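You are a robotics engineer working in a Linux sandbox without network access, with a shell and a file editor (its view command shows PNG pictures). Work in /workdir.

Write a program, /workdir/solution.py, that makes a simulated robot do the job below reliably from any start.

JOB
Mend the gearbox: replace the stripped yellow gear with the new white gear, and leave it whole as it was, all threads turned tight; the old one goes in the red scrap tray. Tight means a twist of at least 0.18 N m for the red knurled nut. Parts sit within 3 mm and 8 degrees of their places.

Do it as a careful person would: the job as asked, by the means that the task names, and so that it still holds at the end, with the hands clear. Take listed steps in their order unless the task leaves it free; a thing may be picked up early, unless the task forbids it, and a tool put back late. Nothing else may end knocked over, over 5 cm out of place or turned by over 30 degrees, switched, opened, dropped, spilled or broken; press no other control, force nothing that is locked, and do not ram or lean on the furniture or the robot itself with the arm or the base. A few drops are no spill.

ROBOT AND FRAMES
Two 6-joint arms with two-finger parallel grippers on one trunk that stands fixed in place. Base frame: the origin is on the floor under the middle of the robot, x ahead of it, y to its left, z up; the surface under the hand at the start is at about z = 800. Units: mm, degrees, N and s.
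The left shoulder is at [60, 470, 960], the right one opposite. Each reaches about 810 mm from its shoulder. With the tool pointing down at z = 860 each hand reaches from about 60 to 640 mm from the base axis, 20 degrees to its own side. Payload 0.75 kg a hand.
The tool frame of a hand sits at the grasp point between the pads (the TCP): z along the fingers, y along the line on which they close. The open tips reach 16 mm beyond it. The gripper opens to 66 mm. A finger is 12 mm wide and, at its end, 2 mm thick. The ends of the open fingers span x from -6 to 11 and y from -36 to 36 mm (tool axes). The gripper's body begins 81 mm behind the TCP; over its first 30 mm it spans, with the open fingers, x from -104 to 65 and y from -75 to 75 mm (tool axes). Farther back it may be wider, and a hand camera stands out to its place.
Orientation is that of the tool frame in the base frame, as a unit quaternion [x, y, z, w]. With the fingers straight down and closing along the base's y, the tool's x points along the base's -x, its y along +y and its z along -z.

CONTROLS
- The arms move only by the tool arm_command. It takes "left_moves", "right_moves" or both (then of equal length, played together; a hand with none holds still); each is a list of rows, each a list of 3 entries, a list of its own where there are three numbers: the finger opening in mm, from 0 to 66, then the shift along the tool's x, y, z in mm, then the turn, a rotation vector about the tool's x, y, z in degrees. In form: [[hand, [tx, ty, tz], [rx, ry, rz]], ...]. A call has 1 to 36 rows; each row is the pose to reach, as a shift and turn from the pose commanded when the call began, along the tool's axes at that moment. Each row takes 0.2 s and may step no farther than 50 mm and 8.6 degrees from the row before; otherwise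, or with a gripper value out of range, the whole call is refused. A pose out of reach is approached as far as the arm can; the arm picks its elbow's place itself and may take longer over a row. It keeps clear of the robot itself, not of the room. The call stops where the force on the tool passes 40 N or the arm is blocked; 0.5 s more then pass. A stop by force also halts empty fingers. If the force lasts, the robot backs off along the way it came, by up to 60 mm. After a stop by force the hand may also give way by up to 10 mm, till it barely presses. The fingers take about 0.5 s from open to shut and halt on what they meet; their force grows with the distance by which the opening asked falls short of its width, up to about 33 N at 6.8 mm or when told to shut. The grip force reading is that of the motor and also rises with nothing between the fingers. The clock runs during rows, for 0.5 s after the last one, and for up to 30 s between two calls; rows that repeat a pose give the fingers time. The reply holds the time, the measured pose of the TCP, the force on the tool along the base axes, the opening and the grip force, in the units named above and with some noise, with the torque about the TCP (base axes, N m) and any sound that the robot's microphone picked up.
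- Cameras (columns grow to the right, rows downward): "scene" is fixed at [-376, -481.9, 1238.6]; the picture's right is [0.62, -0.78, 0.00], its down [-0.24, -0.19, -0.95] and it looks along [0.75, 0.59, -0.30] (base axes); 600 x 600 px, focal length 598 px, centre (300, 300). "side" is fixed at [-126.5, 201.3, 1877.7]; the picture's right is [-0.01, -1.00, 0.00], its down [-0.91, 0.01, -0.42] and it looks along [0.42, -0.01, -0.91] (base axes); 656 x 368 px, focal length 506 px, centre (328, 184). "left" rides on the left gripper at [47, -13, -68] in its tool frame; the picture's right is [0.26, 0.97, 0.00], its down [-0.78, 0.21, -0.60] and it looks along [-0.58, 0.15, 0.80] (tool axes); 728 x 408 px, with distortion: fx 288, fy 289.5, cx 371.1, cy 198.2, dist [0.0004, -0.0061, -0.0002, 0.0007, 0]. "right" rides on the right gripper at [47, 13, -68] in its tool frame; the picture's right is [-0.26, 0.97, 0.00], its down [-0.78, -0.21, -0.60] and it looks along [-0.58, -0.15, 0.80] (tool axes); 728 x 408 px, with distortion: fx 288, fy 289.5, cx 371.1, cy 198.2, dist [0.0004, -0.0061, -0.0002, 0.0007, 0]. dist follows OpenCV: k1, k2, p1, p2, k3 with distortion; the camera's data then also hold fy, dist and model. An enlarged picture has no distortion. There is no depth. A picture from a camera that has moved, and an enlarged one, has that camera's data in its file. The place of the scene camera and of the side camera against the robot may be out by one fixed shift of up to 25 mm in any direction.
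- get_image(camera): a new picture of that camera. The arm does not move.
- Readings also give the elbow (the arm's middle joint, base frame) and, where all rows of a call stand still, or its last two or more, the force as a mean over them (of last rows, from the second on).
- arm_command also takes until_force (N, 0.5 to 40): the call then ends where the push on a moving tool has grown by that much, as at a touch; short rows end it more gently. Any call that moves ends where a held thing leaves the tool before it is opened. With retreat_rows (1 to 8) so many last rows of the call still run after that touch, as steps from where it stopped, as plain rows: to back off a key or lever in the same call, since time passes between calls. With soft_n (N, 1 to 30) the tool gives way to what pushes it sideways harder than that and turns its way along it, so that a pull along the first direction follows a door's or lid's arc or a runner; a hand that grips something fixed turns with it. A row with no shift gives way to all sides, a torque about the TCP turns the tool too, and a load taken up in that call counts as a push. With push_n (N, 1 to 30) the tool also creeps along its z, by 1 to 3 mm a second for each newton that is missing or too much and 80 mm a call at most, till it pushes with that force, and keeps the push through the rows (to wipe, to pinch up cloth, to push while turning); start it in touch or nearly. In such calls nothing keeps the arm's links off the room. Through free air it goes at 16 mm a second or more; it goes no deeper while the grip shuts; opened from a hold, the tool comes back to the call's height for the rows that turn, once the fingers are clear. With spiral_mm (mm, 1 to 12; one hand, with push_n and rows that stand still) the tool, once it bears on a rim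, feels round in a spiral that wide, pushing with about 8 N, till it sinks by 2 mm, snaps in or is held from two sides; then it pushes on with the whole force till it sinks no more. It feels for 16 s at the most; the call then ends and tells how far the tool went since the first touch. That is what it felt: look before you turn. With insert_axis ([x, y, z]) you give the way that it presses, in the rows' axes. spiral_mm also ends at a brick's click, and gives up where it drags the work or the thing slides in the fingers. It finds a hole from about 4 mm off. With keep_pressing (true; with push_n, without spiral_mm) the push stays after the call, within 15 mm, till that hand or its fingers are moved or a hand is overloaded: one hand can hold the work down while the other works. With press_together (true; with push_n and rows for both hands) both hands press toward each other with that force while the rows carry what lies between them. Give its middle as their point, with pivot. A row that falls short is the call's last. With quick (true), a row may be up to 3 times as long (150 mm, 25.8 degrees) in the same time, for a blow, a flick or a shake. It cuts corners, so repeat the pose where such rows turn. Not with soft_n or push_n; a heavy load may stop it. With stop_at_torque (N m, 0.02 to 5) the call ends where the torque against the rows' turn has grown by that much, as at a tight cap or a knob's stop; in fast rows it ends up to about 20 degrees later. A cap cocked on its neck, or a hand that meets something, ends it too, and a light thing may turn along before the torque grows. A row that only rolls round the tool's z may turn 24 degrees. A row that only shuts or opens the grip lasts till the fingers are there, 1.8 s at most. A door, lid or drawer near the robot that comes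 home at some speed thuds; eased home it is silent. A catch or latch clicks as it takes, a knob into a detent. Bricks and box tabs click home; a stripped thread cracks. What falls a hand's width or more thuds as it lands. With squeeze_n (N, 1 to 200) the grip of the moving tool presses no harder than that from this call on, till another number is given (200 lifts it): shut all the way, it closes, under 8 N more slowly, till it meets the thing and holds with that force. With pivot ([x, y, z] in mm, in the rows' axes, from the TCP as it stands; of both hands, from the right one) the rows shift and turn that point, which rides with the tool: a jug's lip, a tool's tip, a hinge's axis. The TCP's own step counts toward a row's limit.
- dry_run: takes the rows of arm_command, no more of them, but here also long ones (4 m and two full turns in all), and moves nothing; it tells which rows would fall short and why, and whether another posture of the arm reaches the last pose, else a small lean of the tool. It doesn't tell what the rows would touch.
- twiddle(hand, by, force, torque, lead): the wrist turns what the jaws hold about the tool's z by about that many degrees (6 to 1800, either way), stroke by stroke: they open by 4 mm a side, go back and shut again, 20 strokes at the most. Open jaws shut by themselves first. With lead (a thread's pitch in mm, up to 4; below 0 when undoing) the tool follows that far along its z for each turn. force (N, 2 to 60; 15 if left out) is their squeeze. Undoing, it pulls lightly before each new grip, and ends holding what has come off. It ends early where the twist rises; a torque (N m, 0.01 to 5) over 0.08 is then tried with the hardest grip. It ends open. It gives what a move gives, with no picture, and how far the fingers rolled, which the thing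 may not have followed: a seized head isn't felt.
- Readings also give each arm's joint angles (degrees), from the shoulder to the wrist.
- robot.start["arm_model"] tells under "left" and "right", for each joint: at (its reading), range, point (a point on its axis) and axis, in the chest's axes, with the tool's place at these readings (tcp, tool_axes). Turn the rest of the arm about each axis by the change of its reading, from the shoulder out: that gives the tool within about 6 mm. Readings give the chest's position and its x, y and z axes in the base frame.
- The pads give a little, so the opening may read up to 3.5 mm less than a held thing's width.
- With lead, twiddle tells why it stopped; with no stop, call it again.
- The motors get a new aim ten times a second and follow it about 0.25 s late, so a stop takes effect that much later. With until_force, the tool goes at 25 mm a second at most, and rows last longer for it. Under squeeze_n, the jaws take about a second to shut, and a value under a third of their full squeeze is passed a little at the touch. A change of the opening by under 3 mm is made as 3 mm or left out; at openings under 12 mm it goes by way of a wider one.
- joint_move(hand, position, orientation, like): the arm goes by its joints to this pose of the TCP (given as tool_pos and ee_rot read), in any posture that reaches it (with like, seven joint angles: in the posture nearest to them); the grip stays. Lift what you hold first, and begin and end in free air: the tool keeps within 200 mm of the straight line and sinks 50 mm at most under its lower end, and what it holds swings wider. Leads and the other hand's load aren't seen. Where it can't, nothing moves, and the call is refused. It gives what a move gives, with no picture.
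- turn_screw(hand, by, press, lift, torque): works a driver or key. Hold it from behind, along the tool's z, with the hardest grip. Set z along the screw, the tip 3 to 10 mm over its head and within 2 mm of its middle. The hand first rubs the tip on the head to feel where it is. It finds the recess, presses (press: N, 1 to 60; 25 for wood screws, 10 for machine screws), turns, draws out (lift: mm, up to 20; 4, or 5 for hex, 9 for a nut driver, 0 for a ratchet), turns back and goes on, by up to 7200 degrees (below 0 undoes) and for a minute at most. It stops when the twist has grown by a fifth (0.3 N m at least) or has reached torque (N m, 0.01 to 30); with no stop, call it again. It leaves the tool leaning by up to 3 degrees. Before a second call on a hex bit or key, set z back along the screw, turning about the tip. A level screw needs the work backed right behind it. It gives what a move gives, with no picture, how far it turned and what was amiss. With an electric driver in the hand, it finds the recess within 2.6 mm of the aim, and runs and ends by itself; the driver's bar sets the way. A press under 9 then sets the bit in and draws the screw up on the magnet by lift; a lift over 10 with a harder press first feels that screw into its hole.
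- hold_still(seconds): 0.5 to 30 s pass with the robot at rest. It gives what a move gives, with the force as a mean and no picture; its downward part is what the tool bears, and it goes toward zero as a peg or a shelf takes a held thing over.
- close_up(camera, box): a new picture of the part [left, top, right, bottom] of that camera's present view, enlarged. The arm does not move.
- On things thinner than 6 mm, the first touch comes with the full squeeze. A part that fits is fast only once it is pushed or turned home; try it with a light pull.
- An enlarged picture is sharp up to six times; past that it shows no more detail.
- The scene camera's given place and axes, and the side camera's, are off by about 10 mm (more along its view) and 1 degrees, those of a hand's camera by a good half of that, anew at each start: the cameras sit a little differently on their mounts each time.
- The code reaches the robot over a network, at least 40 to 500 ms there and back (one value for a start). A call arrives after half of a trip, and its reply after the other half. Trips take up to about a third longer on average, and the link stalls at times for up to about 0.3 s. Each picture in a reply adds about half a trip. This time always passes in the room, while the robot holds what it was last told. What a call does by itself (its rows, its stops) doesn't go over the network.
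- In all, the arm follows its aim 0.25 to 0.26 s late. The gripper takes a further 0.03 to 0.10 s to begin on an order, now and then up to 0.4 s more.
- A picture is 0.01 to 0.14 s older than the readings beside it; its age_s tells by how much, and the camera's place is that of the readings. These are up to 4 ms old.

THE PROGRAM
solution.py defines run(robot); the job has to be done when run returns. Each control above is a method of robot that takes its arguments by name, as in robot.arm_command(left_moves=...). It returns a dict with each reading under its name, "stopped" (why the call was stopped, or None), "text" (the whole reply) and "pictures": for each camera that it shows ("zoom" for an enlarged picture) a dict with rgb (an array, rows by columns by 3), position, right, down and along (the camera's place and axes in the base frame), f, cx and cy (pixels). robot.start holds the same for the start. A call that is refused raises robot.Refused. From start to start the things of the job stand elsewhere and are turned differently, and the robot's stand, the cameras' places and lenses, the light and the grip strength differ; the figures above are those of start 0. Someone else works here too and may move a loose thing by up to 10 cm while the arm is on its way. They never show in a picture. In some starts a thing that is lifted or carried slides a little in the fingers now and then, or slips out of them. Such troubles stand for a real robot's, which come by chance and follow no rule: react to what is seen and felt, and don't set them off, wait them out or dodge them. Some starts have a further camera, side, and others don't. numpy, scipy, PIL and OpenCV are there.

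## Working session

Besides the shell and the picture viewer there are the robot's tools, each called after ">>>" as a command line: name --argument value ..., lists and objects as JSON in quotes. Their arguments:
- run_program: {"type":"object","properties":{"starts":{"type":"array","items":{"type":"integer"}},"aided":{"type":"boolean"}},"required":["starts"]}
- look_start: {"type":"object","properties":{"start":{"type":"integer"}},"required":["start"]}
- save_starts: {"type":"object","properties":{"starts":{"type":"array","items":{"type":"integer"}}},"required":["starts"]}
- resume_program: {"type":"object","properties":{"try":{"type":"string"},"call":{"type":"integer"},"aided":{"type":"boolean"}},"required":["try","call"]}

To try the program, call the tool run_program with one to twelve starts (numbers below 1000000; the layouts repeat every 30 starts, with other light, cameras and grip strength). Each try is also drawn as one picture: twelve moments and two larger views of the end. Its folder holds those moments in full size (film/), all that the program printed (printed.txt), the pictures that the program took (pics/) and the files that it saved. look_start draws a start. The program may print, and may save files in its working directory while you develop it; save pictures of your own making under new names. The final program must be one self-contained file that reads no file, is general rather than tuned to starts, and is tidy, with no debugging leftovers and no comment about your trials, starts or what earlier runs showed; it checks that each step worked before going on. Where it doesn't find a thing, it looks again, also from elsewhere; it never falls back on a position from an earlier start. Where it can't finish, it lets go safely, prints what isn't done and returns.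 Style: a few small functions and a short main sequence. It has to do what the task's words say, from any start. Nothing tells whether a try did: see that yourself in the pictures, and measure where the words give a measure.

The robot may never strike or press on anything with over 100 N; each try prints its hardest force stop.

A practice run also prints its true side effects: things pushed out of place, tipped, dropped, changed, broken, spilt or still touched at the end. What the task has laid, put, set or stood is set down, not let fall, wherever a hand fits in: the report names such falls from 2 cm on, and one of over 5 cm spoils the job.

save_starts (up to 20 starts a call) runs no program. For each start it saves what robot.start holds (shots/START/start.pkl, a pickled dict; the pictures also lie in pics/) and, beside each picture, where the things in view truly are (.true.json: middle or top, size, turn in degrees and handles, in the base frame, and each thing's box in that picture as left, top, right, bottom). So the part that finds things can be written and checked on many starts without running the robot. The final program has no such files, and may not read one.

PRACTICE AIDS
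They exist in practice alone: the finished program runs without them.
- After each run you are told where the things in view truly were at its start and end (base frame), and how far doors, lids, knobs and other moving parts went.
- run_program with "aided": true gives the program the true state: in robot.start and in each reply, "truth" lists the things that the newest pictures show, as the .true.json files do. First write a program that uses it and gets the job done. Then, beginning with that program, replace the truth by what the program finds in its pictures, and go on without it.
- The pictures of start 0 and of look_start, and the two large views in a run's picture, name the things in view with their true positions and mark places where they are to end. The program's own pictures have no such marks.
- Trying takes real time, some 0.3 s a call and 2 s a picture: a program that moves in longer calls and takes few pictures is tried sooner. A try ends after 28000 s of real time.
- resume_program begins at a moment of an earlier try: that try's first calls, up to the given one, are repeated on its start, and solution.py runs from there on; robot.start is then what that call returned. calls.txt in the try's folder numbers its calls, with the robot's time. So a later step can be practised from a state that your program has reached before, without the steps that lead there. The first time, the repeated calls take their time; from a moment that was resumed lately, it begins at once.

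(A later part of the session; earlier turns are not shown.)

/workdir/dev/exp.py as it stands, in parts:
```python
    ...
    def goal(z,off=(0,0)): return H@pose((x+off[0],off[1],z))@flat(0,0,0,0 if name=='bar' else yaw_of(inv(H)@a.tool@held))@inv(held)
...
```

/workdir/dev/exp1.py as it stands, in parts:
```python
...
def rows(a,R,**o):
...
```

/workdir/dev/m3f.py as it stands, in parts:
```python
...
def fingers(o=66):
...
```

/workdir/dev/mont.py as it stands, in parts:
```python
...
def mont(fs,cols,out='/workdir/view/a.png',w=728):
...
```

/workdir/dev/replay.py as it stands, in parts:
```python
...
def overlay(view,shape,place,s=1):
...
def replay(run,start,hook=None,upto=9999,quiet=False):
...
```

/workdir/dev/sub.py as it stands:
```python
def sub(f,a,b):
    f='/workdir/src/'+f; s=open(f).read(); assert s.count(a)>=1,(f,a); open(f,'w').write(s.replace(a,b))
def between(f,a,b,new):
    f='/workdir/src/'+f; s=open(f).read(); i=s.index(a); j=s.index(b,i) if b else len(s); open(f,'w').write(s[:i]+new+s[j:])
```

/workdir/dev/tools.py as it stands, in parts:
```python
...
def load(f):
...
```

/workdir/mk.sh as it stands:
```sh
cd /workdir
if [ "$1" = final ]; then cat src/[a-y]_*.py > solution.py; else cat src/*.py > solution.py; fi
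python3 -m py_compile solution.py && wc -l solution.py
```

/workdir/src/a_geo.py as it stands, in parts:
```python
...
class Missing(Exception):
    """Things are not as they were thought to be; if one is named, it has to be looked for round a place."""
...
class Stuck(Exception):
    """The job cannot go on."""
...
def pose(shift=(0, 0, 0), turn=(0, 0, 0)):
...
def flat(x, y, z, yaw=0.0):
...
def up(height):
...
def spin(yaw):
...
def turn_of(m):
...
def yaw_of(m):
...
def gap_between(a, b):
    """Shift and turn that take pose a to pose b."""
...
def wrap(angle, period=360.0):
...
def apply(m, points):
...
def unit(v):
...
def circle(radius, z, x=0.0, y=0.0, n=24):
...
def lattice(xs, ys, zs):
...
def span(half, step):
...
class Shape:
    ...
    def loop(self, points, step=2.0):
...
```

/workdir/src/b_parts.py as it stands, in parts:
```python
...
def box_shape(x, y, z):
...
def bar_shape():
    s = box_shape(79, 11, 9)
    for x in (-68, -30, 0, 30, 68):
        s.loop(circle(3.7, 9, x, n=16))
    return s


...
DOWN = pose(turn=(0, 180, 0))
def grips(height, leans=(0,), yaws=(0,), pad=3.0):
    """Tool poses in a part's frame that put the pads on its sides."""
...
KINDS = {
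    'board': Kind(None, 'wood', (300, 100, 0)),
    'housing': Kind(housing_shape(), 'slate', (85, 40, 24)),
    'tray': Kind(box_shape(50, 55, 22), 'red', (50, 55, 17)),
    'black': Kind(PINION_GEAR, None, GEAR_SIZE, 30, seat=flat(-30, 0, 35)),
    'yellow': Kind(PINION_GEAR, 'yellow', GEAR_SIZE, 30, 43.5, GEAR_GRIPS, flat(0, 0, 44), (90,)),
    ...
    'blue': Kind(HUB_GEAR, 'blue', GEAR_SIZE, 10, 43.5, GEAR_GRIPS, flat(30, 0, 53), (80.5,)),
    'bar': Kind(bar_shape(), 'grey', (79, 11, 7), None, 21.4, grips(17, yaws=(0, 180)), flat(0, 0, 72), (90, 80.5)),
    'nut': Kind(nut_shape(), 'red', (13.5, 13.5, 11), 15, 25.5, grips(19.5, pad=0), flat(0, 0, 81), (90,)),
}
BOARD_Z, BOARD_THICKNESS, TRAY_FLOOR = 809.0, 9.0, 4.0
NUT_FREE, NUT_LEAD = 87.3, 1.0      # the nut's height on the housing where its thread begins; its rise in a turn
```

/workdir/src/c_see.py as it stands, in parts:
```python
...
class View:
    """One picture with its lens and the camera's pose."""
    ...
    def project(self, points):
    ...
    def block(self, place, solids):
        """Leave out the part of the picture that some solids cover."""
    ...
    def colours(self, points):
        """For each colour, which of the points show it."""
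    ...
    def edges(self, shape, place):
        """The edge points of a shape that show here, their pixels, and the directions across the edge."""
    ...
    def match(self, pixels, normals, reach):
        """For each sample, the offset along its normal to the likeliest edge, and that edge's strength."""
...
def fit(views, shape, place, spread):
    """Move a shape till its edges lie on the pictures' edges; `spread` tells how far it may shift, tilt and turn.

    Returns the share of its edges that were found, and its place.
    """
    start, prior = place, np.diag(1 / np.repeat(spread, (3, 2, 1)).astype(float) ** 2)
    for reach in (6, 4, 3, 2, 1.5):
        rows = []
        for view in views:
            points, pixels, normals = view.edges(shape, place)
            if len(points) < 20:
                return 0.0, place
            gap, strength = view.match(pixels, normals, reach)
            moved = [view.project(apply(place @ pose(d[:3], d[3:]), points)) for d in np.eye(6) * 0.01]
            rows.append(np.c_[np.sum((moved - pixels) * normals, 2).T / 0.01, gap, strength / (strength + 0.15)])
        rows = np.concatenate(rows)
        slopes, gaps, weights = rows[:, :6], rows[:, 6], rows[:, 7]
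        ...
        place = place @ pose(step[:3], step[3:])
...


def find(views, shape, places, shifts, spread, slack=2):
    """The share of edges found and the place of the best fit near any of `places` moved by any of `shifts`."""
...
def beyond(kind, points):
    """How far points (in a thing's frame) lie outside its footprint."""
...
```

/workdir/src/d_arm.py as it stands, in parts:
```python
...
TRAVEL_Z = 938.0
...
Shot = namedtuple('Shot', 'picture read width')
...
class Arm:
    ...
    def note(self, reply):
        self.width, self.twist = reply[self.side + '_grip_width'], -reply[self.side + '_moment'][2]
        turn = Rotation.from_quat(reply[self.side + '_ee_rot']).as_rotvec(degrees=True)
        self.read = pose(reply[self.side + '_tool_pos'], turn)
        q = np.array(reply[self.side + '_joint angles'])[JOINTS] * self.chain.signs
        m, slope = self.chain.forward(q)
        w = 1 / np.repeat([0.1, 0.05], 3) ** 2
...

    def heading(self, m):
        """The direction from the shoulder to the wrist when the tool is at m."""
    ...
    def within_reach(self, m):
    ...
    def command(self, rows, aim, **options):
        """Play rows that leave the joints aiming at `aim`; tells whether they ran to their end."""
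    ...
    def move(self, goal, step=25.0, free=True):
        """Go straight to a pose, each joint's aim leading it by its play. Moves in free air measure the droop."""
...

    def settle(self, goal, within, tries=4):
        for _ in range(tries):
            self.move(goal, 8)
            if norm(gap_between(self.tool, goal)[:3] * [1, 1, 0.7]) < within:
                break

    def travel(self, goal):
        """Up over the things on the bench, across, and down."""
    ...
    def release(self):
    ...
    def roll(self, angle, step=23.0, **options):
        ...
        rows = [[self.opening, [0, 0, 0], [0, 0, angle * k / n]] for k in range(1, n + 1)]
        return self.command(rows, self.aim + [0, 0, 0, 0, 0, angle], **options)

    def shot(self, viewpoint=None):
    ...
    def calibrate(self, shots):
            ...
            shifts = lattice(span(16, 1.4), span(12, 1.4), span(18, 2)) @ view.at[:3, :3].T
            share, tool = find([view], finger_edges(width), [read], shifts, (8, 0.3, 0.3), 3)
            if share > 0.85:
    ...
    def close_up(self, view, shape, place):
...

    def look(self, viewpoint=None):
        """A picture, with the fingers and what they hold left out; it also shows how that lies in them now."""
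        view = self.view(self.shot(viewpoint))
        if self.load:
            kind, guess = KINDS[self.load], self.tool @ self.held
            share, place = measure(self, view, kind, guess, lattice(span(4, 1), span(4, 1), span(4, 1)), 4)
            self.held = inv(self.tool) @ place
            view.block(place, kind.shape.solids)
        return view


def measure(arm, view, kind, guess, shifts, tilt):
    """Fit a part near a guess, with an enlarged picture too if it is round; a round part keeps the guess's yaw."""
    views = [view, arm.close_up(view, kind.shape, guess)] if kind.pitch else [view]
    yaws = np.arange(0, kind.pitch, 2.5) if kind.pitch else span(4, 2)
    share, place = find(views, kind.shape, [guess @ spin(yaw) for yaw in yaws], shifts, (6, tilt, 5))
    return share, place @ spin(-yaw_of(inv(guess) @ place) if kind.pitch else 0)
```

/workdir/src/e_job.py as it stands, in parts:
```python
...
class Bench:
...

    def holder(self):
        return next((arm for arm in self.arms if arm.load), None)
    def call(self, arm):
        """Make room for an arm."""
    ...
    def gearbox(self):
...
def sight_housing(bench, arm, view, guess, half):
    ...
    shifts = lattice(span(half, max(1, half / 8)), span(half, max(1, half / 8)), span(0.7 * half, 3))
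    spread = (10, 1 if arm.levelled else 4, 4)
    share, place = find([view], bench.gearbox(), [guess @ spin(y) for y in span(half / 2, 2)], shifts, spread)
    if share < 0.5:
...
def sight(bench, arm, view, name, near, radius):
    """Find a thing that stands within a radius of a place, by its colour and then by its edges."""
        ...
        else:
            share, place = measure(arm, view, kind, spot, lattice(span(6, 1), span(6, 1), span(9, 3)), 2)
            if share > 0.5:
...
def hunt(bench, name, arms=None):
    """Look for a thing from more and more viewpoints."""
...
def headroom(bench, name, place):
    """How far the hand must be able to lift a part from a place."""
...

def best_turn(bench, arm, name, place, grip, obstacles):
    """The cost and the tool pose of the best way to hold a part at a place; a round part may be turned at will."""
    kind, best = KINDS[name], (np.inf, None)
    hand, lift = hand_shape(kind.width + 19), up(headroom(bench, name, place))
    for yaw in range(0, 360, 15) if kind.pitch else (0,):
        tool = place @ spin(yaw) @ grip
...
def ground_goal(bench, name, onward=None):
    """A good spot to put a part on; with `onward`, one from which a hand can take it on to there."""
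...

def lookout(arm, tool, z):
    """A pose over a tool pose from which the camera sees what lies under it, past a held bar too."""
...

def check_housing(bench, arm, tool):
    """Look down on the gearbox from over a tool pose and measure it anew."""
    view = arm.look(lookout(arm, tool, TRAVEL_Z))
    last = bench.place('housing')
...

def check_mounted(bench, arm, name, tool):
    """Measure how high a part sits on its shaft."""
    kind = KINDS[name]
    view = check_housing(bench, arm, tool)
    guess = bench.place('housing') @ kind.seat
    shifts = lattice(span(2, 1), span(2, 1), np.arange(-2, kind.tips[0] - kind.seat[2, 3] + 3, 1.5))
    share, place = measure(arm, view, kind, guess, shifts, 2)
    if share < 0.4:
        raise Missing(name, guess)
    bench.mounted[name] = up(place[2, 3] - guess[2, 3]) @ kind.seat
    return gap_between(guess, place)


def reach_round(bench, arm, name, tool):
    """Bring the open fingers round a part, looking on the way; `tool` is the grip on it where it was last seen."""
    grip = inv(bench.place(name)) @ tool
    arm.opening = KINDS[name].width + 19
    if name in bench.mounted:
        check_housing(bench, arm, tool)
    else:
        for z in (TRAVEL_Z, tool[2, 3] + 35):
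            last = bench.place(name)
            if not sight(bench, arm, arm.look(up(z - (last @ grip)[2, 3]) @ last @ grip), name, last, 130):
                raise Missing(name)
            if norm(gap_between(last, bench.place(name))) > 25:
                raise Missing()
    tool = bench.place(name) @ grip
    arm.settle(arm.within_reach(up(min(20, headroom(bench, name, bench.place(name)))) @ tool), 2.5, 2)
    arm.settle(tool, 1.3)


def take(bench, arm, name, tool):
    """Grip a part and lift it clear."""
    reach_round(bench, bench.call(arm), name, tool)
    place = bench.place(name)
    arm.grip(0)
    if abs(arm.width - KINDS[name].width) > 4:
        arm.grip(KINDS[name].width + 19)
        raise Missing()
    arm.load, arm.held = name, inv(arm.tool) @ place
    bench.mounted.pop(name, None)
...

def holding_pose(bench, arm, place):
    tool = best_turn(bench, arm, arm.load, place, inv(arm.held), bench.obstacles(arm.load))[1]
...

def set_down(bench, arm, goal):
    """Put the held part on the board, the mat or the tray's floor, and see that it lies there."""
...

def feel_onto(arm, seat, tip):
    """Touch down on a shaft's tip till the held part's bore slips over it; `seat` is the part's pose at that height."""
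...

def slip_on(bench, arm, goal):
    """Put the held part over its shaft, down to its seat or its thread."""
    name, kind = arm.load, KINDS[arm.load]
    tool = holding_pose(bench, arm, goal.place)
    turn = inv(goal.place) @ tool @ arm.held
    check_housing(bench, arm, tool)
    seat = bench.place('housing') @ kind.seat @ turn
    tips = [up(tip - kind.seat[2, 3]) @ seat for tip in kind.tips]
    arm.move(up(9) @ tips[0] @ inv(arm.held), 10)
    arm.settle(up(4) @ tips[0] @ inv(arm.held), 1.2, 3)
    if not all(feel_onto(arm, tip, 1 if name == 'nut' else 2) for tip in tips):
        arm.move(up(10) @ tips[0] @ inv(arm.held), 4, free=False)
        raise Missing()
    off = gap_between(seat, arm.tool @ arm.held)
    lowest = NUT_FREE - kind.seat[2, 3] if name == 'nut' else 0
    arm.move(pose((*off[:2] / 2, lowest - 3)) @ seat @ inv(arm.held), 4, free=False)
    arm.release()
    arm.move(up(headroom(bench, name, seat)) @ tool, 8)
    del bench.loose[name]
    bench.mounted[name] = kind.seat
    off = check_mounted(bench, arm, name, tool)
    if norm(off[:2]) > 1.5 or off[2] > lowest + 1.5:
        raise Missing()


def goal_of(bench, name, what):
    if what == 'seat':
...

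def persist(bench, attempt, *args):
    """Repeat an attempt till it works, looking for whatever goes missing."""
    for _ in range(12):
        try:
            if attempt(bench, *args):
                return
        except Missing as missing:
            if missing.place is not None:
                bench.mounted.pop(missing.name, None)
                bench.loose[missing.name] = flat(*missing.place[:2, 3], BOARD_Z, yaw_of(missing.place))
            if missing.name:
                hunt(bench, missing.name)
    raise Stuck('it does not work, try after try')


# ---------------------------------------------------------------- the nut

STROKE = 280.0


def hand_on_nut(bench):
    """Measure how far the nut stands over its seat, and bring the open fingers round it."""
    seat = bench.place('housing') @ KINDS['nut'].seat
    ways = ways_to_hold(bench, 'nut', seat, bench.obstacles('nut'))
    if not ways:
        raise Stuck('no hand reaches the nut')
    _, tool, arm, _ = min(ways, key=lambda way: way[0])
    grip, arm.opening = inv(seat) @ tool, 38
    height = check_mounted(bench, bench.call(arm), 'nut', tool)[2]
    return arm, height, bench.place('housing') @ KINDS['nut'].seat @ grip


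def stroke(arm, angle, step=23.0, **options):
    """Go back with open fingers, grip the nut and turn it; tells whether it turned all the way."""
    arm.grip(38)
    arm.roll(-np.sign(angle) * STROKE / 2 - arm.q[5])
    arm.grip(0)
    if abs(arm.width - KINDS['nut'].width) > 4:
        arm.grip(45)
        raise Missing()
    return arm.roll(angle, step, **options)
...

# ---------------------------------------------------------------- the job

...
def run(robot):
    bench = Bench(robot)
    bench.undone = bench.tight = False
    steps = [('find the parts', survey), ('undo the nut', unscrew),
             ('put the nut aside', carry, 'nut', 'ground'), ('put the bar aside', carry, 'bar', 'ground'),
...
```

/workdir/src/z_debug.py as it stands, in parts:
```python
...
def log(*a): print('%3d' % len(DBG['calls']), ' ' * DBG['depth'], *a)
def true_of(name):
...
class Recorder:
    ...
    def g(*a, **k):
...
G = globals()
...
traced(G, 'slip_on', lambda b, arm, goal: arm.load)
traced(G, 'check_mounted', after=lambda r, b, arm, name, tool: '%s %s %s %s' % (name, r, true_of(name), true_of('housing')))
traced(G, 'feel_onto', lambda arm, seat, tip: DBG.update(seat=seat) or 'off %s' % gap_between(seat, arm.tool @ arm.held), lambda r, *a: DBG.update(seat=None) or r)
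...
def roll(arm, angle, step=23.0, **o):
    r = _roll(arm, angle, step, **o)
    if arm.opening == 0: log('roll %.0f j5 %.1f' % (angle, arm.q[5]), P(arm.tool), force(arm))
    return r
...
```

View /workdir/view/a.png

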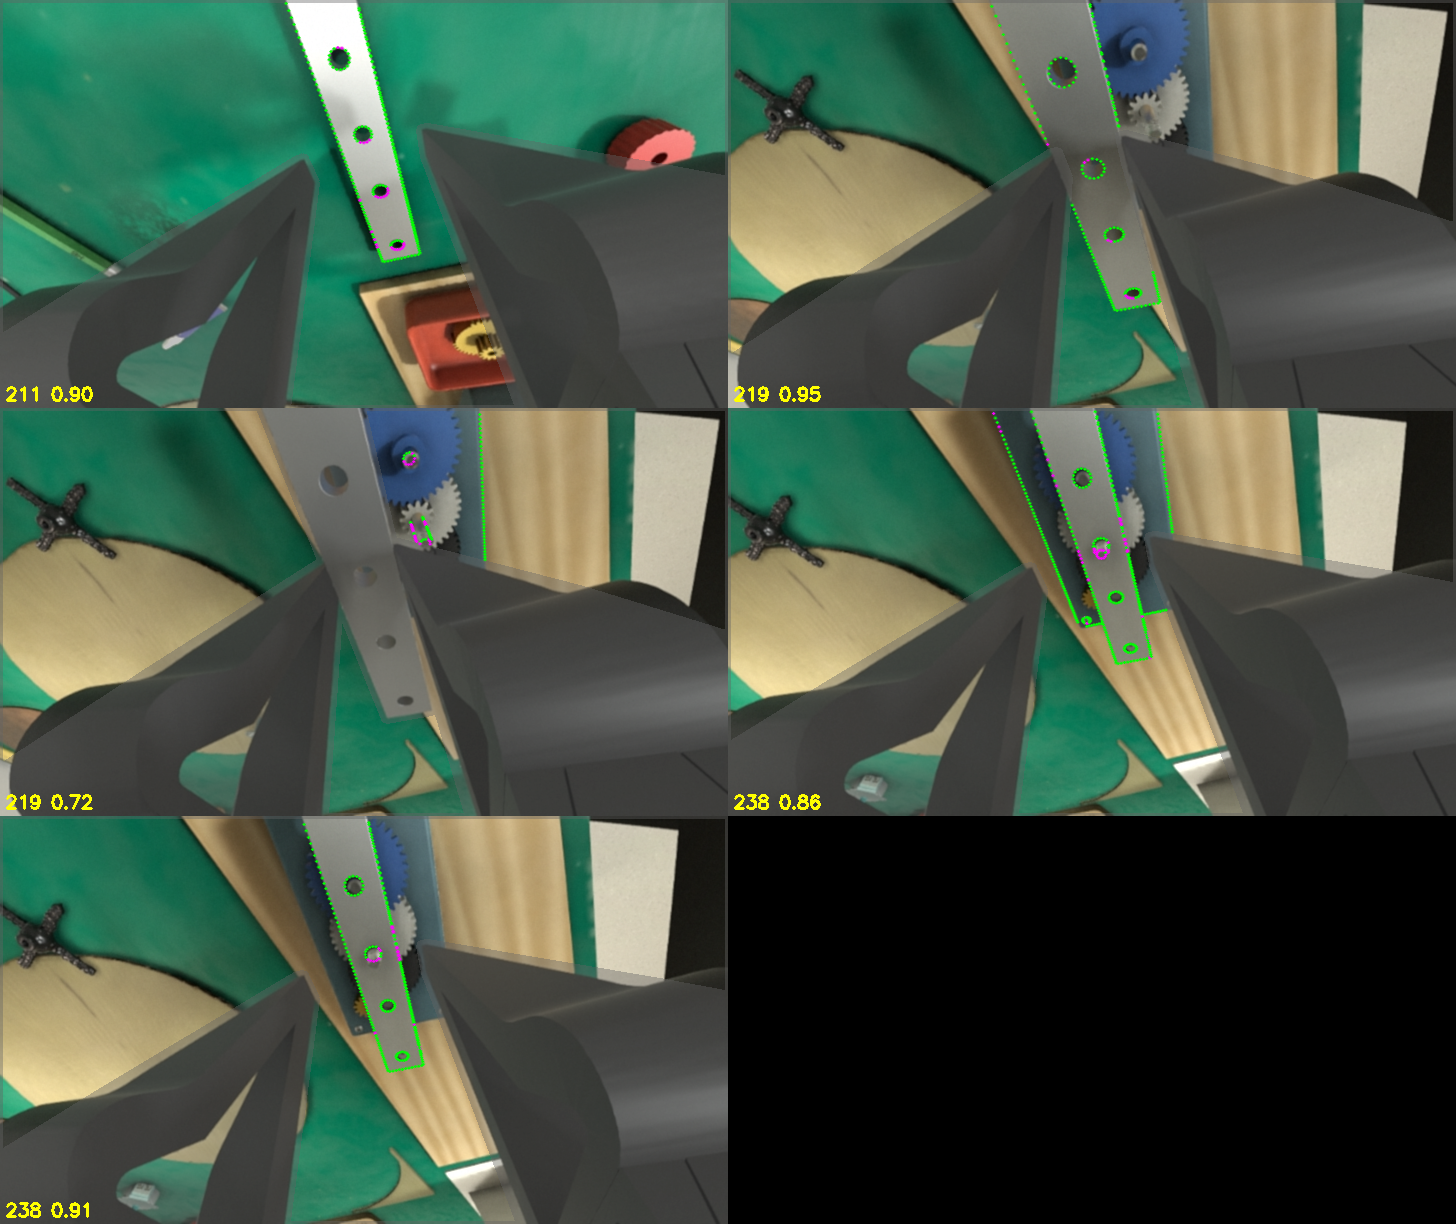

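```bash
cd /workdir && cat > dev/b1.py <<'EOF'
# collect all fits of a run into a pickle: (call, name, views' data, place)
from replay import *
run,start=sys.argv[1:3]; upto=int(sys.argv[3])
out=[]
def hook(k,G,views,shape,r):
    out.append((k,G['name_of'](shape),[(v.shot.picture,v.at,v.clear) for v in views if hasattr(v,'shot')],r))
replay(run,start,hook,upto,quiet=True)
pickle.dump(out,open(f'/tmp/fits_{run}_{start}.pkl','wb'))
print(len(out))
EOF
time python3 dev/b1.py 19 0 290; python3 - <<'EOF'
import json
t=json.load(open('/workdir/shots/0/pics/'+[f for f in __import__('os').listdir('/workdir/shots/0/pics') if f.endswith('right.true.json')][0]))
for x in (t if isinstance(t,list) else t.get('things',t)):
    print(x)
EOF
```

```text
diverged at 290
53
{'name': 'gearbox housing', 'centre': [392.0, -71.0, 854.0], 'size': [170.0, 80.0, 90.0], 'yaw': -102.0, 'tilt': 0, 'foot_top_z': [809.0, 899.0], 'box': [394, 73, 577, 162]}
{'name': 'black gear', 'centre': [398.0, -41.0, 853.0], 'size': [45.0, 45.0, 18.0], 'yaw': -102.0, 'tilt': 0, 'foot_top_z': [844.0, 862.0], 'box': [500, 100, 538, 126]}
{'name': 'white gear', 'centre': [316.0, 196.0, 818.0], 'size': [45.0, 45.0, 18.0], 'yaw': 83.0, 'tilt': 0, 'foot_top_z': [809.0, 827.0]}
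{'name': 'blue gear', 'centre': [386.0, -100.0, 871.0], 'size': [45.0, 45.0, 18.0], 'yaw': -102.0, 'tilt': 0, 'foot_top_z': [862.0, 880.0], 'box': [430, 108, 477, 159]}
{'name': 'bridge bar', 'centre': [392.0, -71.0, 886.0], 'size': [158.0, 22.0, 9.0], 'yaw': -102.0, 'tilt': 0, 'foot_top_z': [881.0, 890.0], 'box': [405, 124, 592, 158]}
{'name': 'red knurled nut', 'centre': [392.0, -71.0, 898.0], 'size': [27.0, 27.0, 16.0], 'yaw': -102.0, 'tilt': 0, 'foot_top_z': [890.0, 906.0]}
{'name': 'stripped yellow gear', 'centre': [392.0, -71.0, 862.0], 'size': [45.0, 45.0, 18.0], 'yaw': -102.0, 'tilt': 0, 'foot_top_z': [853.0, 871.0], 'box': [471, 103, 510, 123]}
{'name': 'scrap', 'top': [390.0, -239.0, 813.0], 'size': [94.0, 104.0], 'yaw': -90.0}
{'name': 'plywood work board', 'centre': [372.0, 1.0, 804.0], 'size': [600.0, 200.0, 9.0], 'yaw': -90.0, 'tilt': 0, 'foot_top_z': [800.0, 809.0], 'box': [232, -22, 755, 208]}
{'name': 'red scrap tray', 'centre': [390.0, -239.0, 820.0], 'size': [100.0, 110.0, 22.0], 'yaw': -90.0, 'tilt': 0, 'foot_top_z': [809.0, 831.0], 'box': [266, 92, 376, 200]}
{'name': 'blue motor shaft', 'centre': [640.0, 114.0, 835.0], 'moves': 'turns', 'axis': [0.01, 0.0, 1.0], 'pivot': [640.0, 114.0, 825.0], 'now': 0.0, 'shut_open': [0.0, 360.0]}
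{'name': 'blue turntable motor', 'centre': [657.0, 127.0, 817.0], 'size': [65.0, 66.0, 25.0], 'yaw': 38.0, 'tilt': 1, 'foot_top_z': [804.0, 829.0], 'box': [624, 258, 639, 267]}
{'name': 'big cardboard offcut', 'centre': [595.0, 319.0, 802.0], 'size': [160.0, 160.0, 4.0], 'yaw': -88.0, 'tilt': 0, 'foot_top_z': [800.0, 804.0], 'box': [739, 145, 755, 149]}
{'name': 'super glue tube', 'centre': [599.0, -298.0, 805.0], 'size': [17.0, 11.0, 76.0], 'yaw': 118.0, 'tilt': 89, 'foot_top_z': [798.0, 813.0], 'box': [314, 255, 345, 279]}
{'name': 'black cross connector', 'centre': [628.0, -162.0, 810.0], 'size': [77.0, 77.0, 14.0], 'yaw': -74.0, 'tilt': 175, 'foot_top_z': [798.0, 821.0], 'box': [399, 252, 444, 284]}
{'name': 'super glue tube cap', 'centre': [626.0, -284.0, 806.0], 'size': [10.0, 9.0, 24.0], 'yaw': 118.0, 'tilt': 89, 'foot_top_z': [801.0, 811.0], 'box': [342, 274, 354, 285]}
real	1m45.761s
user	2m15.326s
sys	0m1.139s
```

```bash
cd /workdir && cat > dev/b2.py <<'EOF'
from replay import *
from scipy.optimize import least_squares
F=pickle.load(open('/tmp/fits_19_0.pkl','rb'))
def mk(v):
    w=View(v[0],v[1]); w.clear=v[2]; w.shot=Shot(v[0],None,None); return w
obs=[(k,mk(vs[0]),r[1]) for k,n,vs,r in F if n=='bar']
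def bar(p):
    s=box_shape(p[0],p[1],9)
    for x in (-p[3],-p[4],0,p[4],p[3]): s.loop(circle(p[2],9,x,n=16))
    return s
ims=[]
for k,v,pl in obs:
    sh=bar([79,11,3.7,68,30]); p,px,n=v.edges(sh,pl); g,st=v.match(px,n,2.5)
    # metric residual per group
    d=np.array([np.sum((v.project(apply(pl,p+e*.01))-px)*n,1)/.01 for e in np.eye(3)]).T
    o='%d '%k
    for nm,m,ax in (('top+y',(p[:,1]>10.9)&(p[:,2]>8),1),('top-y',(p[:,1]<-10.9)&(p[:,2]>8),1),('bot+y',(p[:,1]>10.9)&(p[:,2]<8),1),('bot-y',(p[:,1]<-10.9)&(p[:,2]<8),1),('+x',(p[:,0]>78.9)&(p[:,2]>8),0),('-x',(p[:,0]<-78.9)&(p[:,2]>8),0)):
        m=m&(st>.1)
        if m.sum()>3: o+='%s %.2f(%d) '%(nm,np.median(g[m]/d[m,ax]),m.sum())
    for x in (-68,-30,0,30,68):
        m=(np.hypot(p[:,0]-x,p[:,1])<4)&(st>.1)
        if m.sum()>8:
            rad=unit(p[m]-[x,0,9]); A=np.c_[d[m,0],d[m,1],np.sum(d[m]*rad,1)]
            o+=' h%d %s'%(x,np.linalg.lstsq(A,g[m],rcond=None)[0])
    print(o,'eye',(inv(pl)@v.at)[:3,3].round())
    if k in (211,219): ims.append(overlay(v,sh,pl,3)[0:1000,700:1500])
mont(ims,2)
EOF
python3 dev/b2.py
```

```text
Traceback (most recent call last):
  File "/workdir/dev/b2.py", line 13, in <module>
    sh=bar([79,11,3.7,68,30]); p,px,n=v.edges(sh,pl); g,st=v.match(px,n,2.5)
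                                                           ~~~~~~~^^^^^^^^^^
  File "/workdir/src/c_see.py", line 76, in match
    before, on, after = (cv2.remap(self.smooth, (spots + k * along).astype(np.float32), None, cv2.INTER_LINEAR,
    ^^^^^^^^^^^^^^^^^
  File "/workdir/src/c_see.py", line 76, in <genexpr>
    before, on, after = (cv2.remap(self.smooth, (spots + k * along).astype(np.float32), None, cv2.INTER_LINEAR,
                         ~~~~~~~~~^^^^^^^^^^^^^^^^^^^^^^^^^^^^^^^^^^^^^^^^^^^^^^^^^^^^^^^^^^^^^^^^^^^^^^^^^^^^^
cv2.error: OpenCV(4.12.0) /io/opencv/modules/imgproc/src/imgwarp.cpp:1703: error: (-215:Assertion failed) !_map1.empty() in function 'remap'
```

View /workdir/view/a.png

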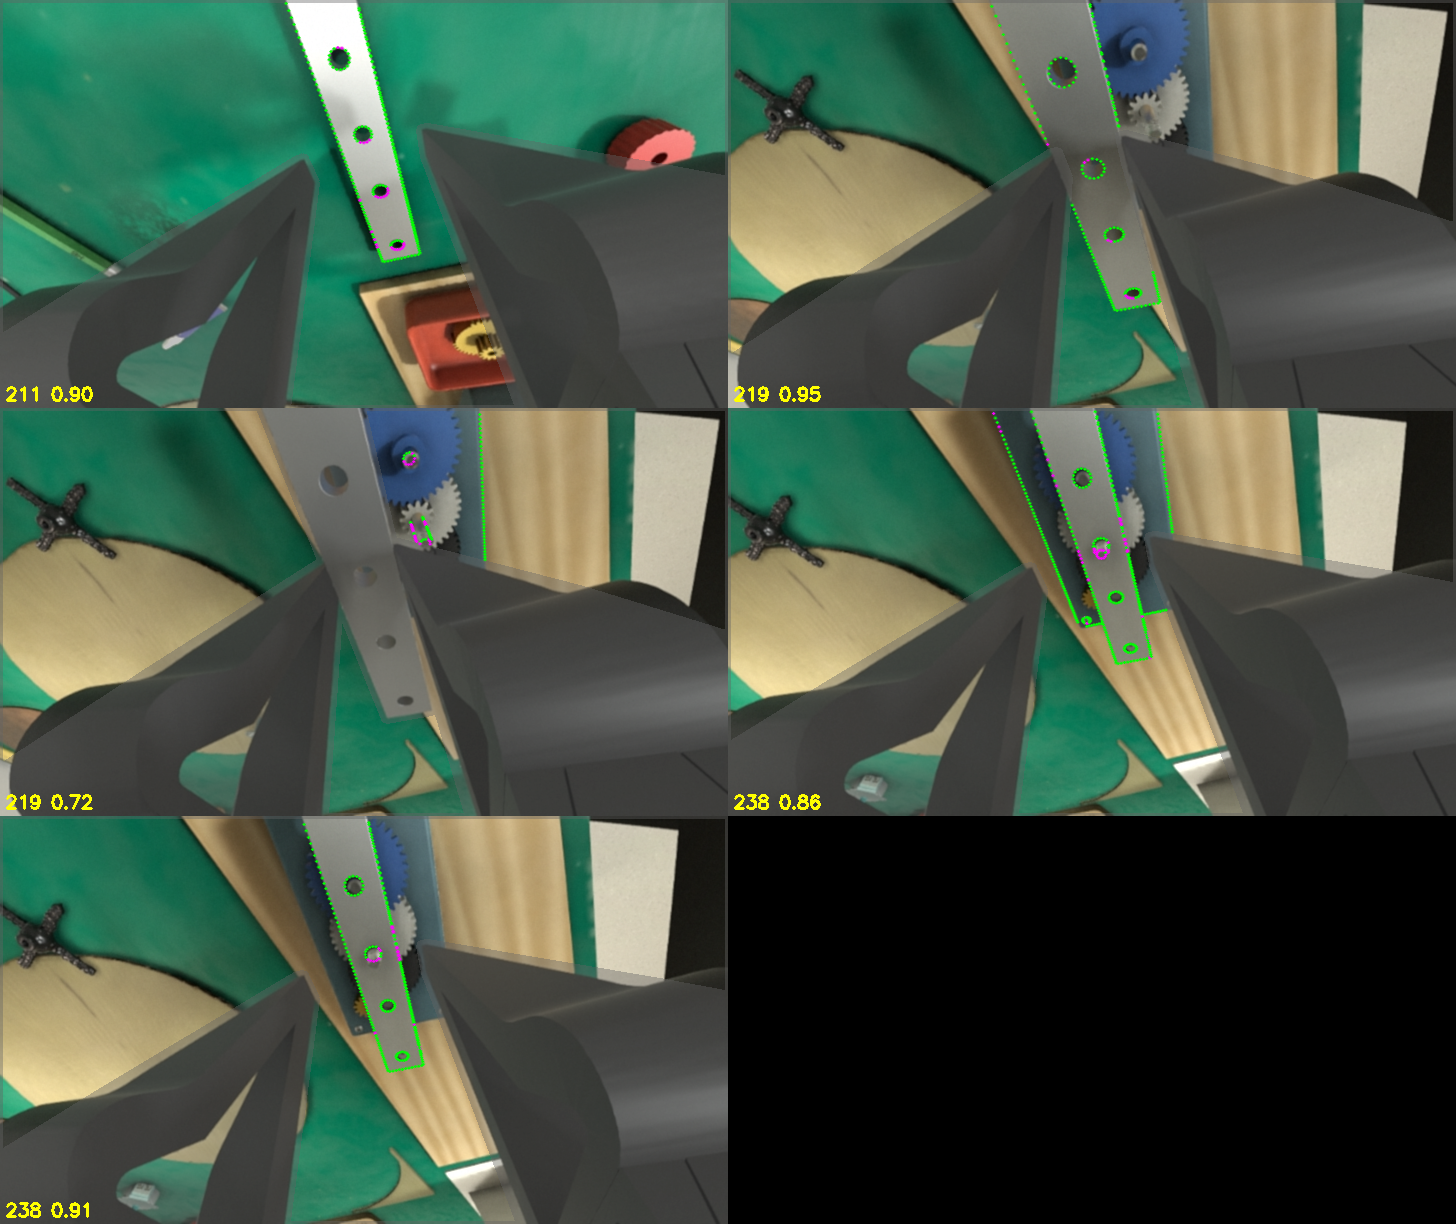

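```bash
cd /workdir && sed -i 's/v.at,v.clear)/v.at,v.clear.copy())/' dev/b1.py && python3 dev/b1.py 19 0 290 && python3 dev/b2.py
```

```text
diverged at 290
53
102 top+y -0.00(53) top-y -0.06(19) bot-y 0.02(18) -x -0.06(11)  h-68 [ 0.45 -0.21 -0.39] h-30 [ 0.23 -0.11 -0.2 ] h0 [ 0.09 -0.11 -0.03] h30 [-0.07  0.03  0.07] eye [ 45. -12.  87.]
108 top+y 0.25(62) top-y -0.06(59) bot-y -0.01(59) -x 0.08(11)  h-68 [ 0.66  0.25 -0.66] h-30 [ 0.51  0.09 -0.38] h0 [ 0.19  0.08 -0.2 ] h30 [-0.32  0.01 -0.15] eye [ 45. -12. 121.]
209 top+y 0.36(60) top-y -0.12(57) bot-y 0.01(56) -x 0.15(11)  h-68 [ 0.72  0.35 -0.8 ] h-30 [ 0.41  0.15 -0.61] h0 [-0.04  0.06 -0.49] h30 [-0.6  -0.04 -0.43] eye [ 50. -14. 203.]
211 top+y 0.23(65) top-y -0.08(61) bot-y -0.00(61) -x 0.04(11)  h-68 [ 0.77  0.24 -0.71] h-30 [ 0.56  0.23 -0.44] h0 [ 0.29  0.07 -0.28] h30 [-0.2   0.03 -0.14] eye [ 49. -12. 121.]
219 top+y -0.00(53) top-y 0.00(27) bot-y 0.04(22) -x -0.16(11)  h-68 [ 0.4  -0.27 -0.32] h-30 [ 0.27 -0.11 -0.13] h0 [0.01 0.06 0.18] h30 [-0.01  0.07  0.03] eye [ 46. -12.  89.]
238 top+y 0.04(66) top-y -0.04(60) bot-y 0.05(61) -x -0.07(11)  h-68 [-0.04 -0.05  0.01] h-30 [ 0.35  0.04 -0.14] h0 [0.07 0.05 0.11] h30 [-0.18 -0.14 -0.02] eye [ 56. -12. 130.]
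250 top+y 0.03(54) top-y -0.05(27) bot-y -0.00(24) -x -0.07(11)  h-68 [ 0.34 -0.26 -0.27] h-30 [ 0.23 -0.1  -0.07] h0 [0.08 0.04 0.14] h30 [-0.09  0.09 -0.  ] eye [ 47. -11.  88.]
259 top+y 0.06(69) top-y -0.07(66) bot-y 0.02(64) -x -0.06(11)  h-68 [ 0.02 -0.08  0.1 ] h-30 [ 0.3  -0.04 -0.19] h0 [0.16 0.16 0.1 ] h30 [-0.09 -0.09 -0.05] eye [ 58. -12. 129.]
```

```bash
cd /workdir && cat > /tmp/e1.py <<'EOF'
import sys; sys.path.insert(0,'dev')
from sub import *
# --- vision
sub('c_see.py','''`spread` tells how far it may shift, tilt and turn.

    Returns the share of its edges that were found, and its place.
    """
    start, prior = place, np.diag(1 / np.repeat(spread, (3, 2, 1)).astype(float) ** 2)''','''returns the share of them found, and its place.

    `spread` tells how far it may shift along its axes and turn about them.
    """
    start, prior = place, np.diag(1.0 / np.square(spread))''')
sub('b_parts.py','box_shape(79, 11, 9)','box_shape(79, 11.1, 9)')
sub('b_parts.py',"grips(17, yaws=(0, 180))","grips(17, span(10, 5), (0, 180))")
sub('b_parts.py',"grips(19.5, pad=0)","grips(19.5, span(10, 5), pad=0)")
sub('b_parts.py',"NUT_FREE, NUT_LEAD = 87.3, 1.0      # the nut's height on the housing where its thread begins; its rise in a turn",
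 "NUT_RISE, NUT_LEAD = 6.3, 1.0       # how far over its seat the nut leaves its thread; how far it rises in a turn")
# --- arm
sub('d_arm.py','(8, 0.3, 0.3), 3)','(8, 8, 8, 0.3, 0.3, 0.3), 3)')
sub('d_arm.py','''        self.width, self.twist = reply[self.side + '_grip_width'], -reply[self.side + '_moment'][2]
        turn = Rotation.from_quat(reply[self.side + '_ee_rot']).as_rotvec(degrees=True)
        self.read = pose(reply[self.side + '_tool_pos'], turn)
''','''        turn = Rotation.from_quat(reply[self.side + '_ee_rot']).as_rotvec(degrees=True)
        self.read = pose(reply[self.side + '_tool_pos'], turn)
        self.width, self.twist = reply[self.side + '_grip_width'], -self.read[:3, 2] @ reply[self.side + '_moment']
''')
between('d_arm.py','    def settle','    def travel','''    def settle(self, goal, within, tries=4):
        for _ in range(tries):
            if norm(gap_between(self.tool, goal) * [1, 1, 0.7, 0.5, 0.5, 0.5]) > within:
                self.move(goal, 8)

''')
sub('d_arm.py',"return self.command(rows, self.aim + [0, 0, 0, 0, 0, angle], **options)","return self.command(rows + rows[-1:] * 3, self.aim + [0, 0, 0, 0, 0, angle], **options)")
between('d_arm.py','    def look(self',None,'''    def look(self, viewpoint=None):
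        """A picture, with the fingers and what they hold left out; it also shows how that lies in them now."""
        view = self.view(self.shot(viewpoint))
        if self.load:
            kind = KINDS[self.load]
            for half, leans in ((4, [0]), (14, span(18, 6))):
                shifts = lattice(span(half, 1), span(1, 1), span(half, 1)) @ self.tool[:3, :3].T
                guesses = [self.tool @ pose((0, 0, 12), (0, lean, 0)) @ up(-12) @ self.held for lean in leans]
                share, place = measure(self, view, kind, guesses, shifts, 4)
                if share > 0.6:
                    self.held = inv(self.tool) @ place
                    break
            view.block(self.tool @ self.held, kind.shape.solids)
        return view


def measure(arm, view, kind, guesses, shifts, tilt):
    """Fit a part near some guesses, with an enlarged picture too if it is round; a round part keeps their yaw."""
    guess = guesses[len(guesses) // 2]
    views = [view, arm.close_up(view, kind.shape, guess)] if kind.pitch else [view]
    places = [m @ spin(yaw) for m in guesses for yaw in (np.arange(0, kind.pitch, 2.5) if kind.pitch else span(4, 2))]
    share, place = find(views, kind.shape, places, shifts, (6, 6, 6, tilt if kind.pitch else 0.2, tilt, 5))
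    return share, place @ spin(-yaw_of(inv(guess) @ place) if kind.pitch else 0)
''')
# --- job
sub('e_job.py','''    spread = (10, 1 if arm.levelled else 4, 4)
    share, place = find([view], bench.gearbox(), [guess @ spin(y) for y in span(half / 2, 2)], shifts, spread)''','''    places, tilt = [guess @ spin(yaw) for yaw in span(half / 2, 2)], 1 if arm.levelled else 4
    share, place = find([view], bench.gearbox(), places, shifts, (10, 10, 10, tilt, tilt, 4))''')
sub('e_job.py','measure(arm, view, kind, spot,','measure(arm, view, kind, [spot],')
sub('e_job.py','''    def holder(self):''','''    def put(self, name, place, mounted=False):
        """Note where a part is: on the bench, or, in the housing's frame, on its shaft."""
        (self.loose if mounted else self.mounted).pop(name, None)
        (self.mounted if mounted else self.loose)[name] = place

    def holder(self):''')
between('e_job.py','def lookout','def check_housing','''def lookout(arm, tool):
    """A pose over a tool pose from which the camera sees what lies under it; a held bar is turned across."""
    across = np.copysign(90, wrap(yaw_of(tool @ DOWN) - arm.heading(tool))) if arm.load == 'bar' else 0
    return flat(*tool[:2, 3], TRAVEL_Z, -across) @ pose(turn=turn_of(tool)) @ pose((10 * (not across), 0, 0))


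''')
sub('e_job.py','lookout(arm, tool, TRAVEL_Z)','lookout(arm, tool)')
between('e_job.py','def check_mounted','def holding_pose','''def check_mounted(bench, arm, name, tool):
    """Measure how high over its seat a part sits on its shaft."""
    kind = KINDS[name]
    view = check_housing(bench, arm, tool)
    seat = bench.place('housing') @ kind.seat
    shifts = lattice(span(2, 1), span(2, 1), np.arange(-2, kind.tips[0] - kind.seat[2, 3] + 3, 1.5))
    share, place = measure(arm, view, kind, [seat], shifts, 2)
    off = gap_between(seat, place)
    if share < 0.45 or norm(off[:2]) > 3:
        bench.put(name, flat(*seat[:2, 3], BOARD_Z, yaw_of(seat)))
        raise Missing(name)
    bench.put(name, up(off[2] * (off[2] > 2.5)) @ kind.seat, mounted=True)
    return off[2]


def reach_round(bench, arm, name, tool):
    """Bring the open fingers round a part, looking on the way; `tool` is the grip on it where it was last seen."""
    grip = inv(bench.place(name)) @ tool
    arm.opening = KINDS[name].width + 19
    if name in bench.mounted:
        check_mounted(bench, arm, name, tool)
    else:
        for z in (TRAVEL_Z, tool[2, 3] + 35):
            last = bench.place(name)
            if not sight(bench, arm, arm.look(up(z - (last @ grip)[2, 3]) @ last @ grip), name, last, 130):
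                raise Missing(name)
            if norm(gap_between(last, bench.place(name))) > 25:
                raise Missing()
    tool = bench.place(name) @ grip
    arm.settle(arm.within_reach(up(min(20, headroom(bench, name, bench.place(name)))) @ tool), 2.5, 2)
    arm.settle(tool, 1.3)


def take(bench, arm, name, tool):
    """Grip a part and lift it clear."""
    reach_round(bench, bench.call(arm), name, tool)
    place = bench.place(name)
    arm.grip(0)
    if abs(arm.width - KINDS[name].width) > 4:
        arm.grip(KINDS[name].width + 19)
        raise Missing()
    arm.load, arm.held = name, inv(arm.tool) @ place
    bench.put(name, place)
    clear = up(headroom(bench, name, place)) @ arm.tool
    arm.move(clear, 5, free=False)
    arm.settle(clear, 2.5, 2)


''')
between('e_job.py','def set_down','def feel_onto','''def rests_on(view, kind, place, goal, inner, outer):
    """Whether a band round a part's footprint shows the tray's floor, or bare board or mat, as its goal asks."""
    spots = lattice(span(100, 3), span(100, 3), 0)
    out = beyond(kind, spots)
    seen = {k: v.sum() for k, v in view.colours(apply(place, spots[(out > inner) & (out < outer)])).items()}
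    return (seen['red'] if goal.what == 'tray' else max(seen['wood'], seen['mat'])) >= 0.85 * sum(seen.values())


def set_down(bench, arm, goal):
    """Put the held part on the board, the mat or the tray's floor, and see that it lies there."""
    name, kind = arm.load, KINDS[arm.load]
    tool = holding_pose(bench, arm, goal.place)
    place = tool @ arm.held
    if not rests_on(arm.look(lookout(arm, tool)), kind, place, goal, -99, 8):
        if goal.what == 'tray':
            raise Missing('tray')
        bench.blocked = np.r_[bench.blocked, [place[:3, 3]]]
        raise Missing()
    tool = place @ inv(arm.held)
    arm.travel(up(28) @ tool)
    arm.move(up(-4) @ tool, 4, free=False)
    bench.put(name, up(goal.place[2, 3] - (arm.tool @ arm.held)[2, 3]) @ arm.release())
    arm.move(up(35) @ arm.tool, 8)
    view = arm.look()
    if not sight(bench, arm, view, name, bench.place(name), 40):
        raise Missing(name)
    if goal.what == 'tray' and not rests_on(view.block(bench.place(name), kind.shape.solids), kind, place, goal, 5, 14):
        raise Missing('tray')


''')
between('e_job.py','def slip_on','def goal_of','''def slip_on(bench, arm, goal):
    """Put the held part over its shaft, down to its seat or its thread; if it won't go, put it down for a new grip."""
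    name, kind = arm.load, KINDS[arm.load]
    tool = holding_pose(bench, arm, goal.place)
    turn = inv(goal.place) @ tool @ arm.held
    check_housing(bench, arm, tool)
    seat = bench.place('housing') @ kind.seat @ turn
    tips = [up(tip - kind.seat[2, 3]) @ seat for tip in kind.tips]
    arm.travel(up(12) @ tips[0] @ inv(arm.held))
    arm.settle(up(4) @ tips[0] @ inv(arm.held), 1.2)
    if not all(feel_onto(arm, tip, 1 if name == 'nut' else 2) for tip in tips):
        arm.move(up(12) @ tips[0] @ inv(arm.held), 4, free=False)
        set_down(bench, arm, ground_goal(bench, name, goal.place))
        raise Missing()
    off, lowest = gap_between(seat, arm.tool @ arm.held), NUT_RISE * (name == 'nut')
    arm.move(pose((*off[:2] / 2, lowest - 3)) @ seat @ inv(arm.held), 4, free=False)
    arm.release()
    bench.put(name, kind.seat, mounted=True)
    arm.move(up(headroom(bench, name, seat)) @ arm.tool, 8)
    if check_mounted(bench, arm, name, tool) > lowest + (1.7 if name == 'nut' else 2.5):
        raise Missing()


''')
between('e_job.py','def persist','# ---------------------------------------------------------------- the job','''def persist(bench, attempt, *args):
    """Repeat an attempt till it works, looking for whatever goes missing or slips from the fingers."""
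    for _ in range(12):
        try:
            if attempt(bench, *args):
                return
        except Missing as missing:
            name, place = missing.name, missing.place
            if place is not None and norm(gap_between(goal_of(bench, name, 'seat').place, place)[:2]) < 5:
                bench.put(name, KINDS[name].seat, mounted=True)
            elif name:
                if place is not None:
                    bench.put(name, flat(*place[:2, 3], BOARD_Z, yaw_of(place)))
                hunt(bench, name)
    raise Stuck('it does not work, try after try')


# ---------------------------------------------------------------- the nut

STROKE = 280.0
TIGHT = 0.24        # N m: the twist asked for, with a margin for the reading's noise


def hand_on_nut(bench):
    """Bring open fingers upright round the nut; returns their arm and how far the nut stands over its seat."""
    seat, obstacles = goal_of(bench, 'nut', 'seat').place, bench.obstacles('nut')
    ways = [(*best_turn(bench, arm, 'nut', seat, *grips(19.5, pad=0), obstacles, 5), arm) for arm in bench.arms]
    _, tool, arm = min(ways, key=lambda way: way[0])
    if tool is None:
        raise Stuck('no hand reaches the nut')
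    arm.opening = 38
    height = check_mounted(bench, bench.call(arm), 'nut', tool)
    tool = goal_of(bench, 'nut', 'seat').place @ inv(seat) @ tool
    arm.move(arm.within_reach(up(12) @ tool), 10)
    arm.settle(tool, 1.0, 6)
    return arm, height


def stroke(arm, angle, step=23.0, **options):
    """Go back with open fingers, grip the nut and turn it; tells whether it turned all the way."""
    arm.grip(38)
    arm.roll(-np.sign(angle) * STROKE / 2 - arm.q[5])
    arm.grip(0)
    return abs(arm.width - KINDS['nut'].width) < 3 and arm.roll(angle, step, **options)


def strokes_for(height):
    return range(int(height / NUT_LEAD * 360 / STROKE + 3))


def unscrew(bench):
    """Break the nut loose and run it off its thread; tells whether it is off."""
    arm, height = hand_on_nut(bench)
    stroke(arm, -25, 5)
    free = all(stroke(arm, -STROKE, stop_at_torque=0.17) for _ in strokes_for(NUT_RISE - height))
    arm.grip(45)
    return free and check_mounted(bench, arm, 'nut', arm.tool) > NUT_RISE - 1.5


def tighten(bench):
    """Run the nut down till it bears, then turn on in small steps; tells whether it is down and tight."""
    arm, height = hand_on_nut(bench)
    arm.roll(12)
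    idle, twist = arm.twist, 0.0
    if not all(stroke(arm, STROKE, 9, stop_at_torque=0.12) for _ in strokes_for(height + 1)):
        for _ in range(7):
            arm.roll(3)
            twist = max(twist, arm.twist - idle)
            if twist > TIGHT + 0.06:
                break
    arm.grip(45)
    return twist > TIGHT and check_mounted(bench, arm, 'nut', arm.tool) < 1.7


''')
sub('e_job.py',"    bench.undone = bench.tight = False\n","")
sub('e_job.py','''def best_turn(bench, arm, name, place, grip, obstacles):''','''def best_turn(bench, arm, name, place, grip, obstacles, lift=None):''')
sub('e_job.py',"up(headroom(bench, name, place))\n    for yaw","up(lift or headroom(bench, name, place))\n    for yaw")
# --- debug
sub('z_debug.py',"'%s %s %s %s' % (name, r, true_of(name), true_of('housing'))","'%s %.1f %s %s' % (name, r, true_of(name), true_of('housing'))")
sub('z_debug.py',"if arm.opening == 0: log('roll","if arm.opening == 0 or angle == 12: log('roll")
EOF
python3 /tmp/e1.py && sh mk.sh && python3 dev/d3.py 20 25 7 4 27 29 24 0
```

```text
1257 solution.py
20 |nut(317,192) L20 l5 |bar(386,-345) R20 l5 |blu(446,-329) R13 l0 |yel R27 l5 |whi L22 l5 |blu R13 l0 |bar R20 l5 |nut L20 l5 30s
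25 |nut(318,166) L20 l0 |bar(367,-386) R17 l0 |blu(447,-98) R13 l0 |yel R22 l0 |whi L16 l0 |blu R13 l0 |bar R17 l0 |nut L19 l0 30s
 7 |nut(379,199) L17 l0 |bar(305,-341) R16 l0 |blu(365,-311) R14 l0 |yel R21 l0 |whi L15 l0 |blu R14 l0 |bar R16 l0 |nut L17 l0 33s
 4 |nut(362,-5) R18 l0 |bar(366,-140) R21 l0 |blu(378,-484) R12 l0 |yel R21 l0 |whi R27 l15 |blu R12 l0 |bar R21 l0 |nut R18 l0 27s
27 |nut(313,-144) R21 l0 |bar(330,-400) R16 l0 |blu(433,-150) R17 l0 |yel R21 l0 |whi R23 l10 |blu R17 l0 |bar R16 l0 |nut R21 l0 25s
29 |nut(398,149) L19 l0 |bar(293,-361) R16 l0 |blu(307,179) L19 l10 |yel R21 l0 |whi L22 l5 |blu L19 l10 |bar R16 l0 |nut L19 l0 28s
24 |nut(361,-367) R17 l0 |bar(481,-399) R16 l0 |blu(486,-115) R16 l0 |yel R21 l0 |whi L42 l20 |blu R16 l0 |bar R16 l0 |nut R17 l0 21s
 0 |nut(312,-364) R17 l0 |bar(432,-394) R16 l0 |blu(312,25) R14 l0 |yel R21 l0 |whi L32 l20 |blu R14 l0 |bar R16 l0 |nut R17 l0 23s
```

```bash
cd /workdir && sh mk.sh
```

```text
1257 solution.py
```

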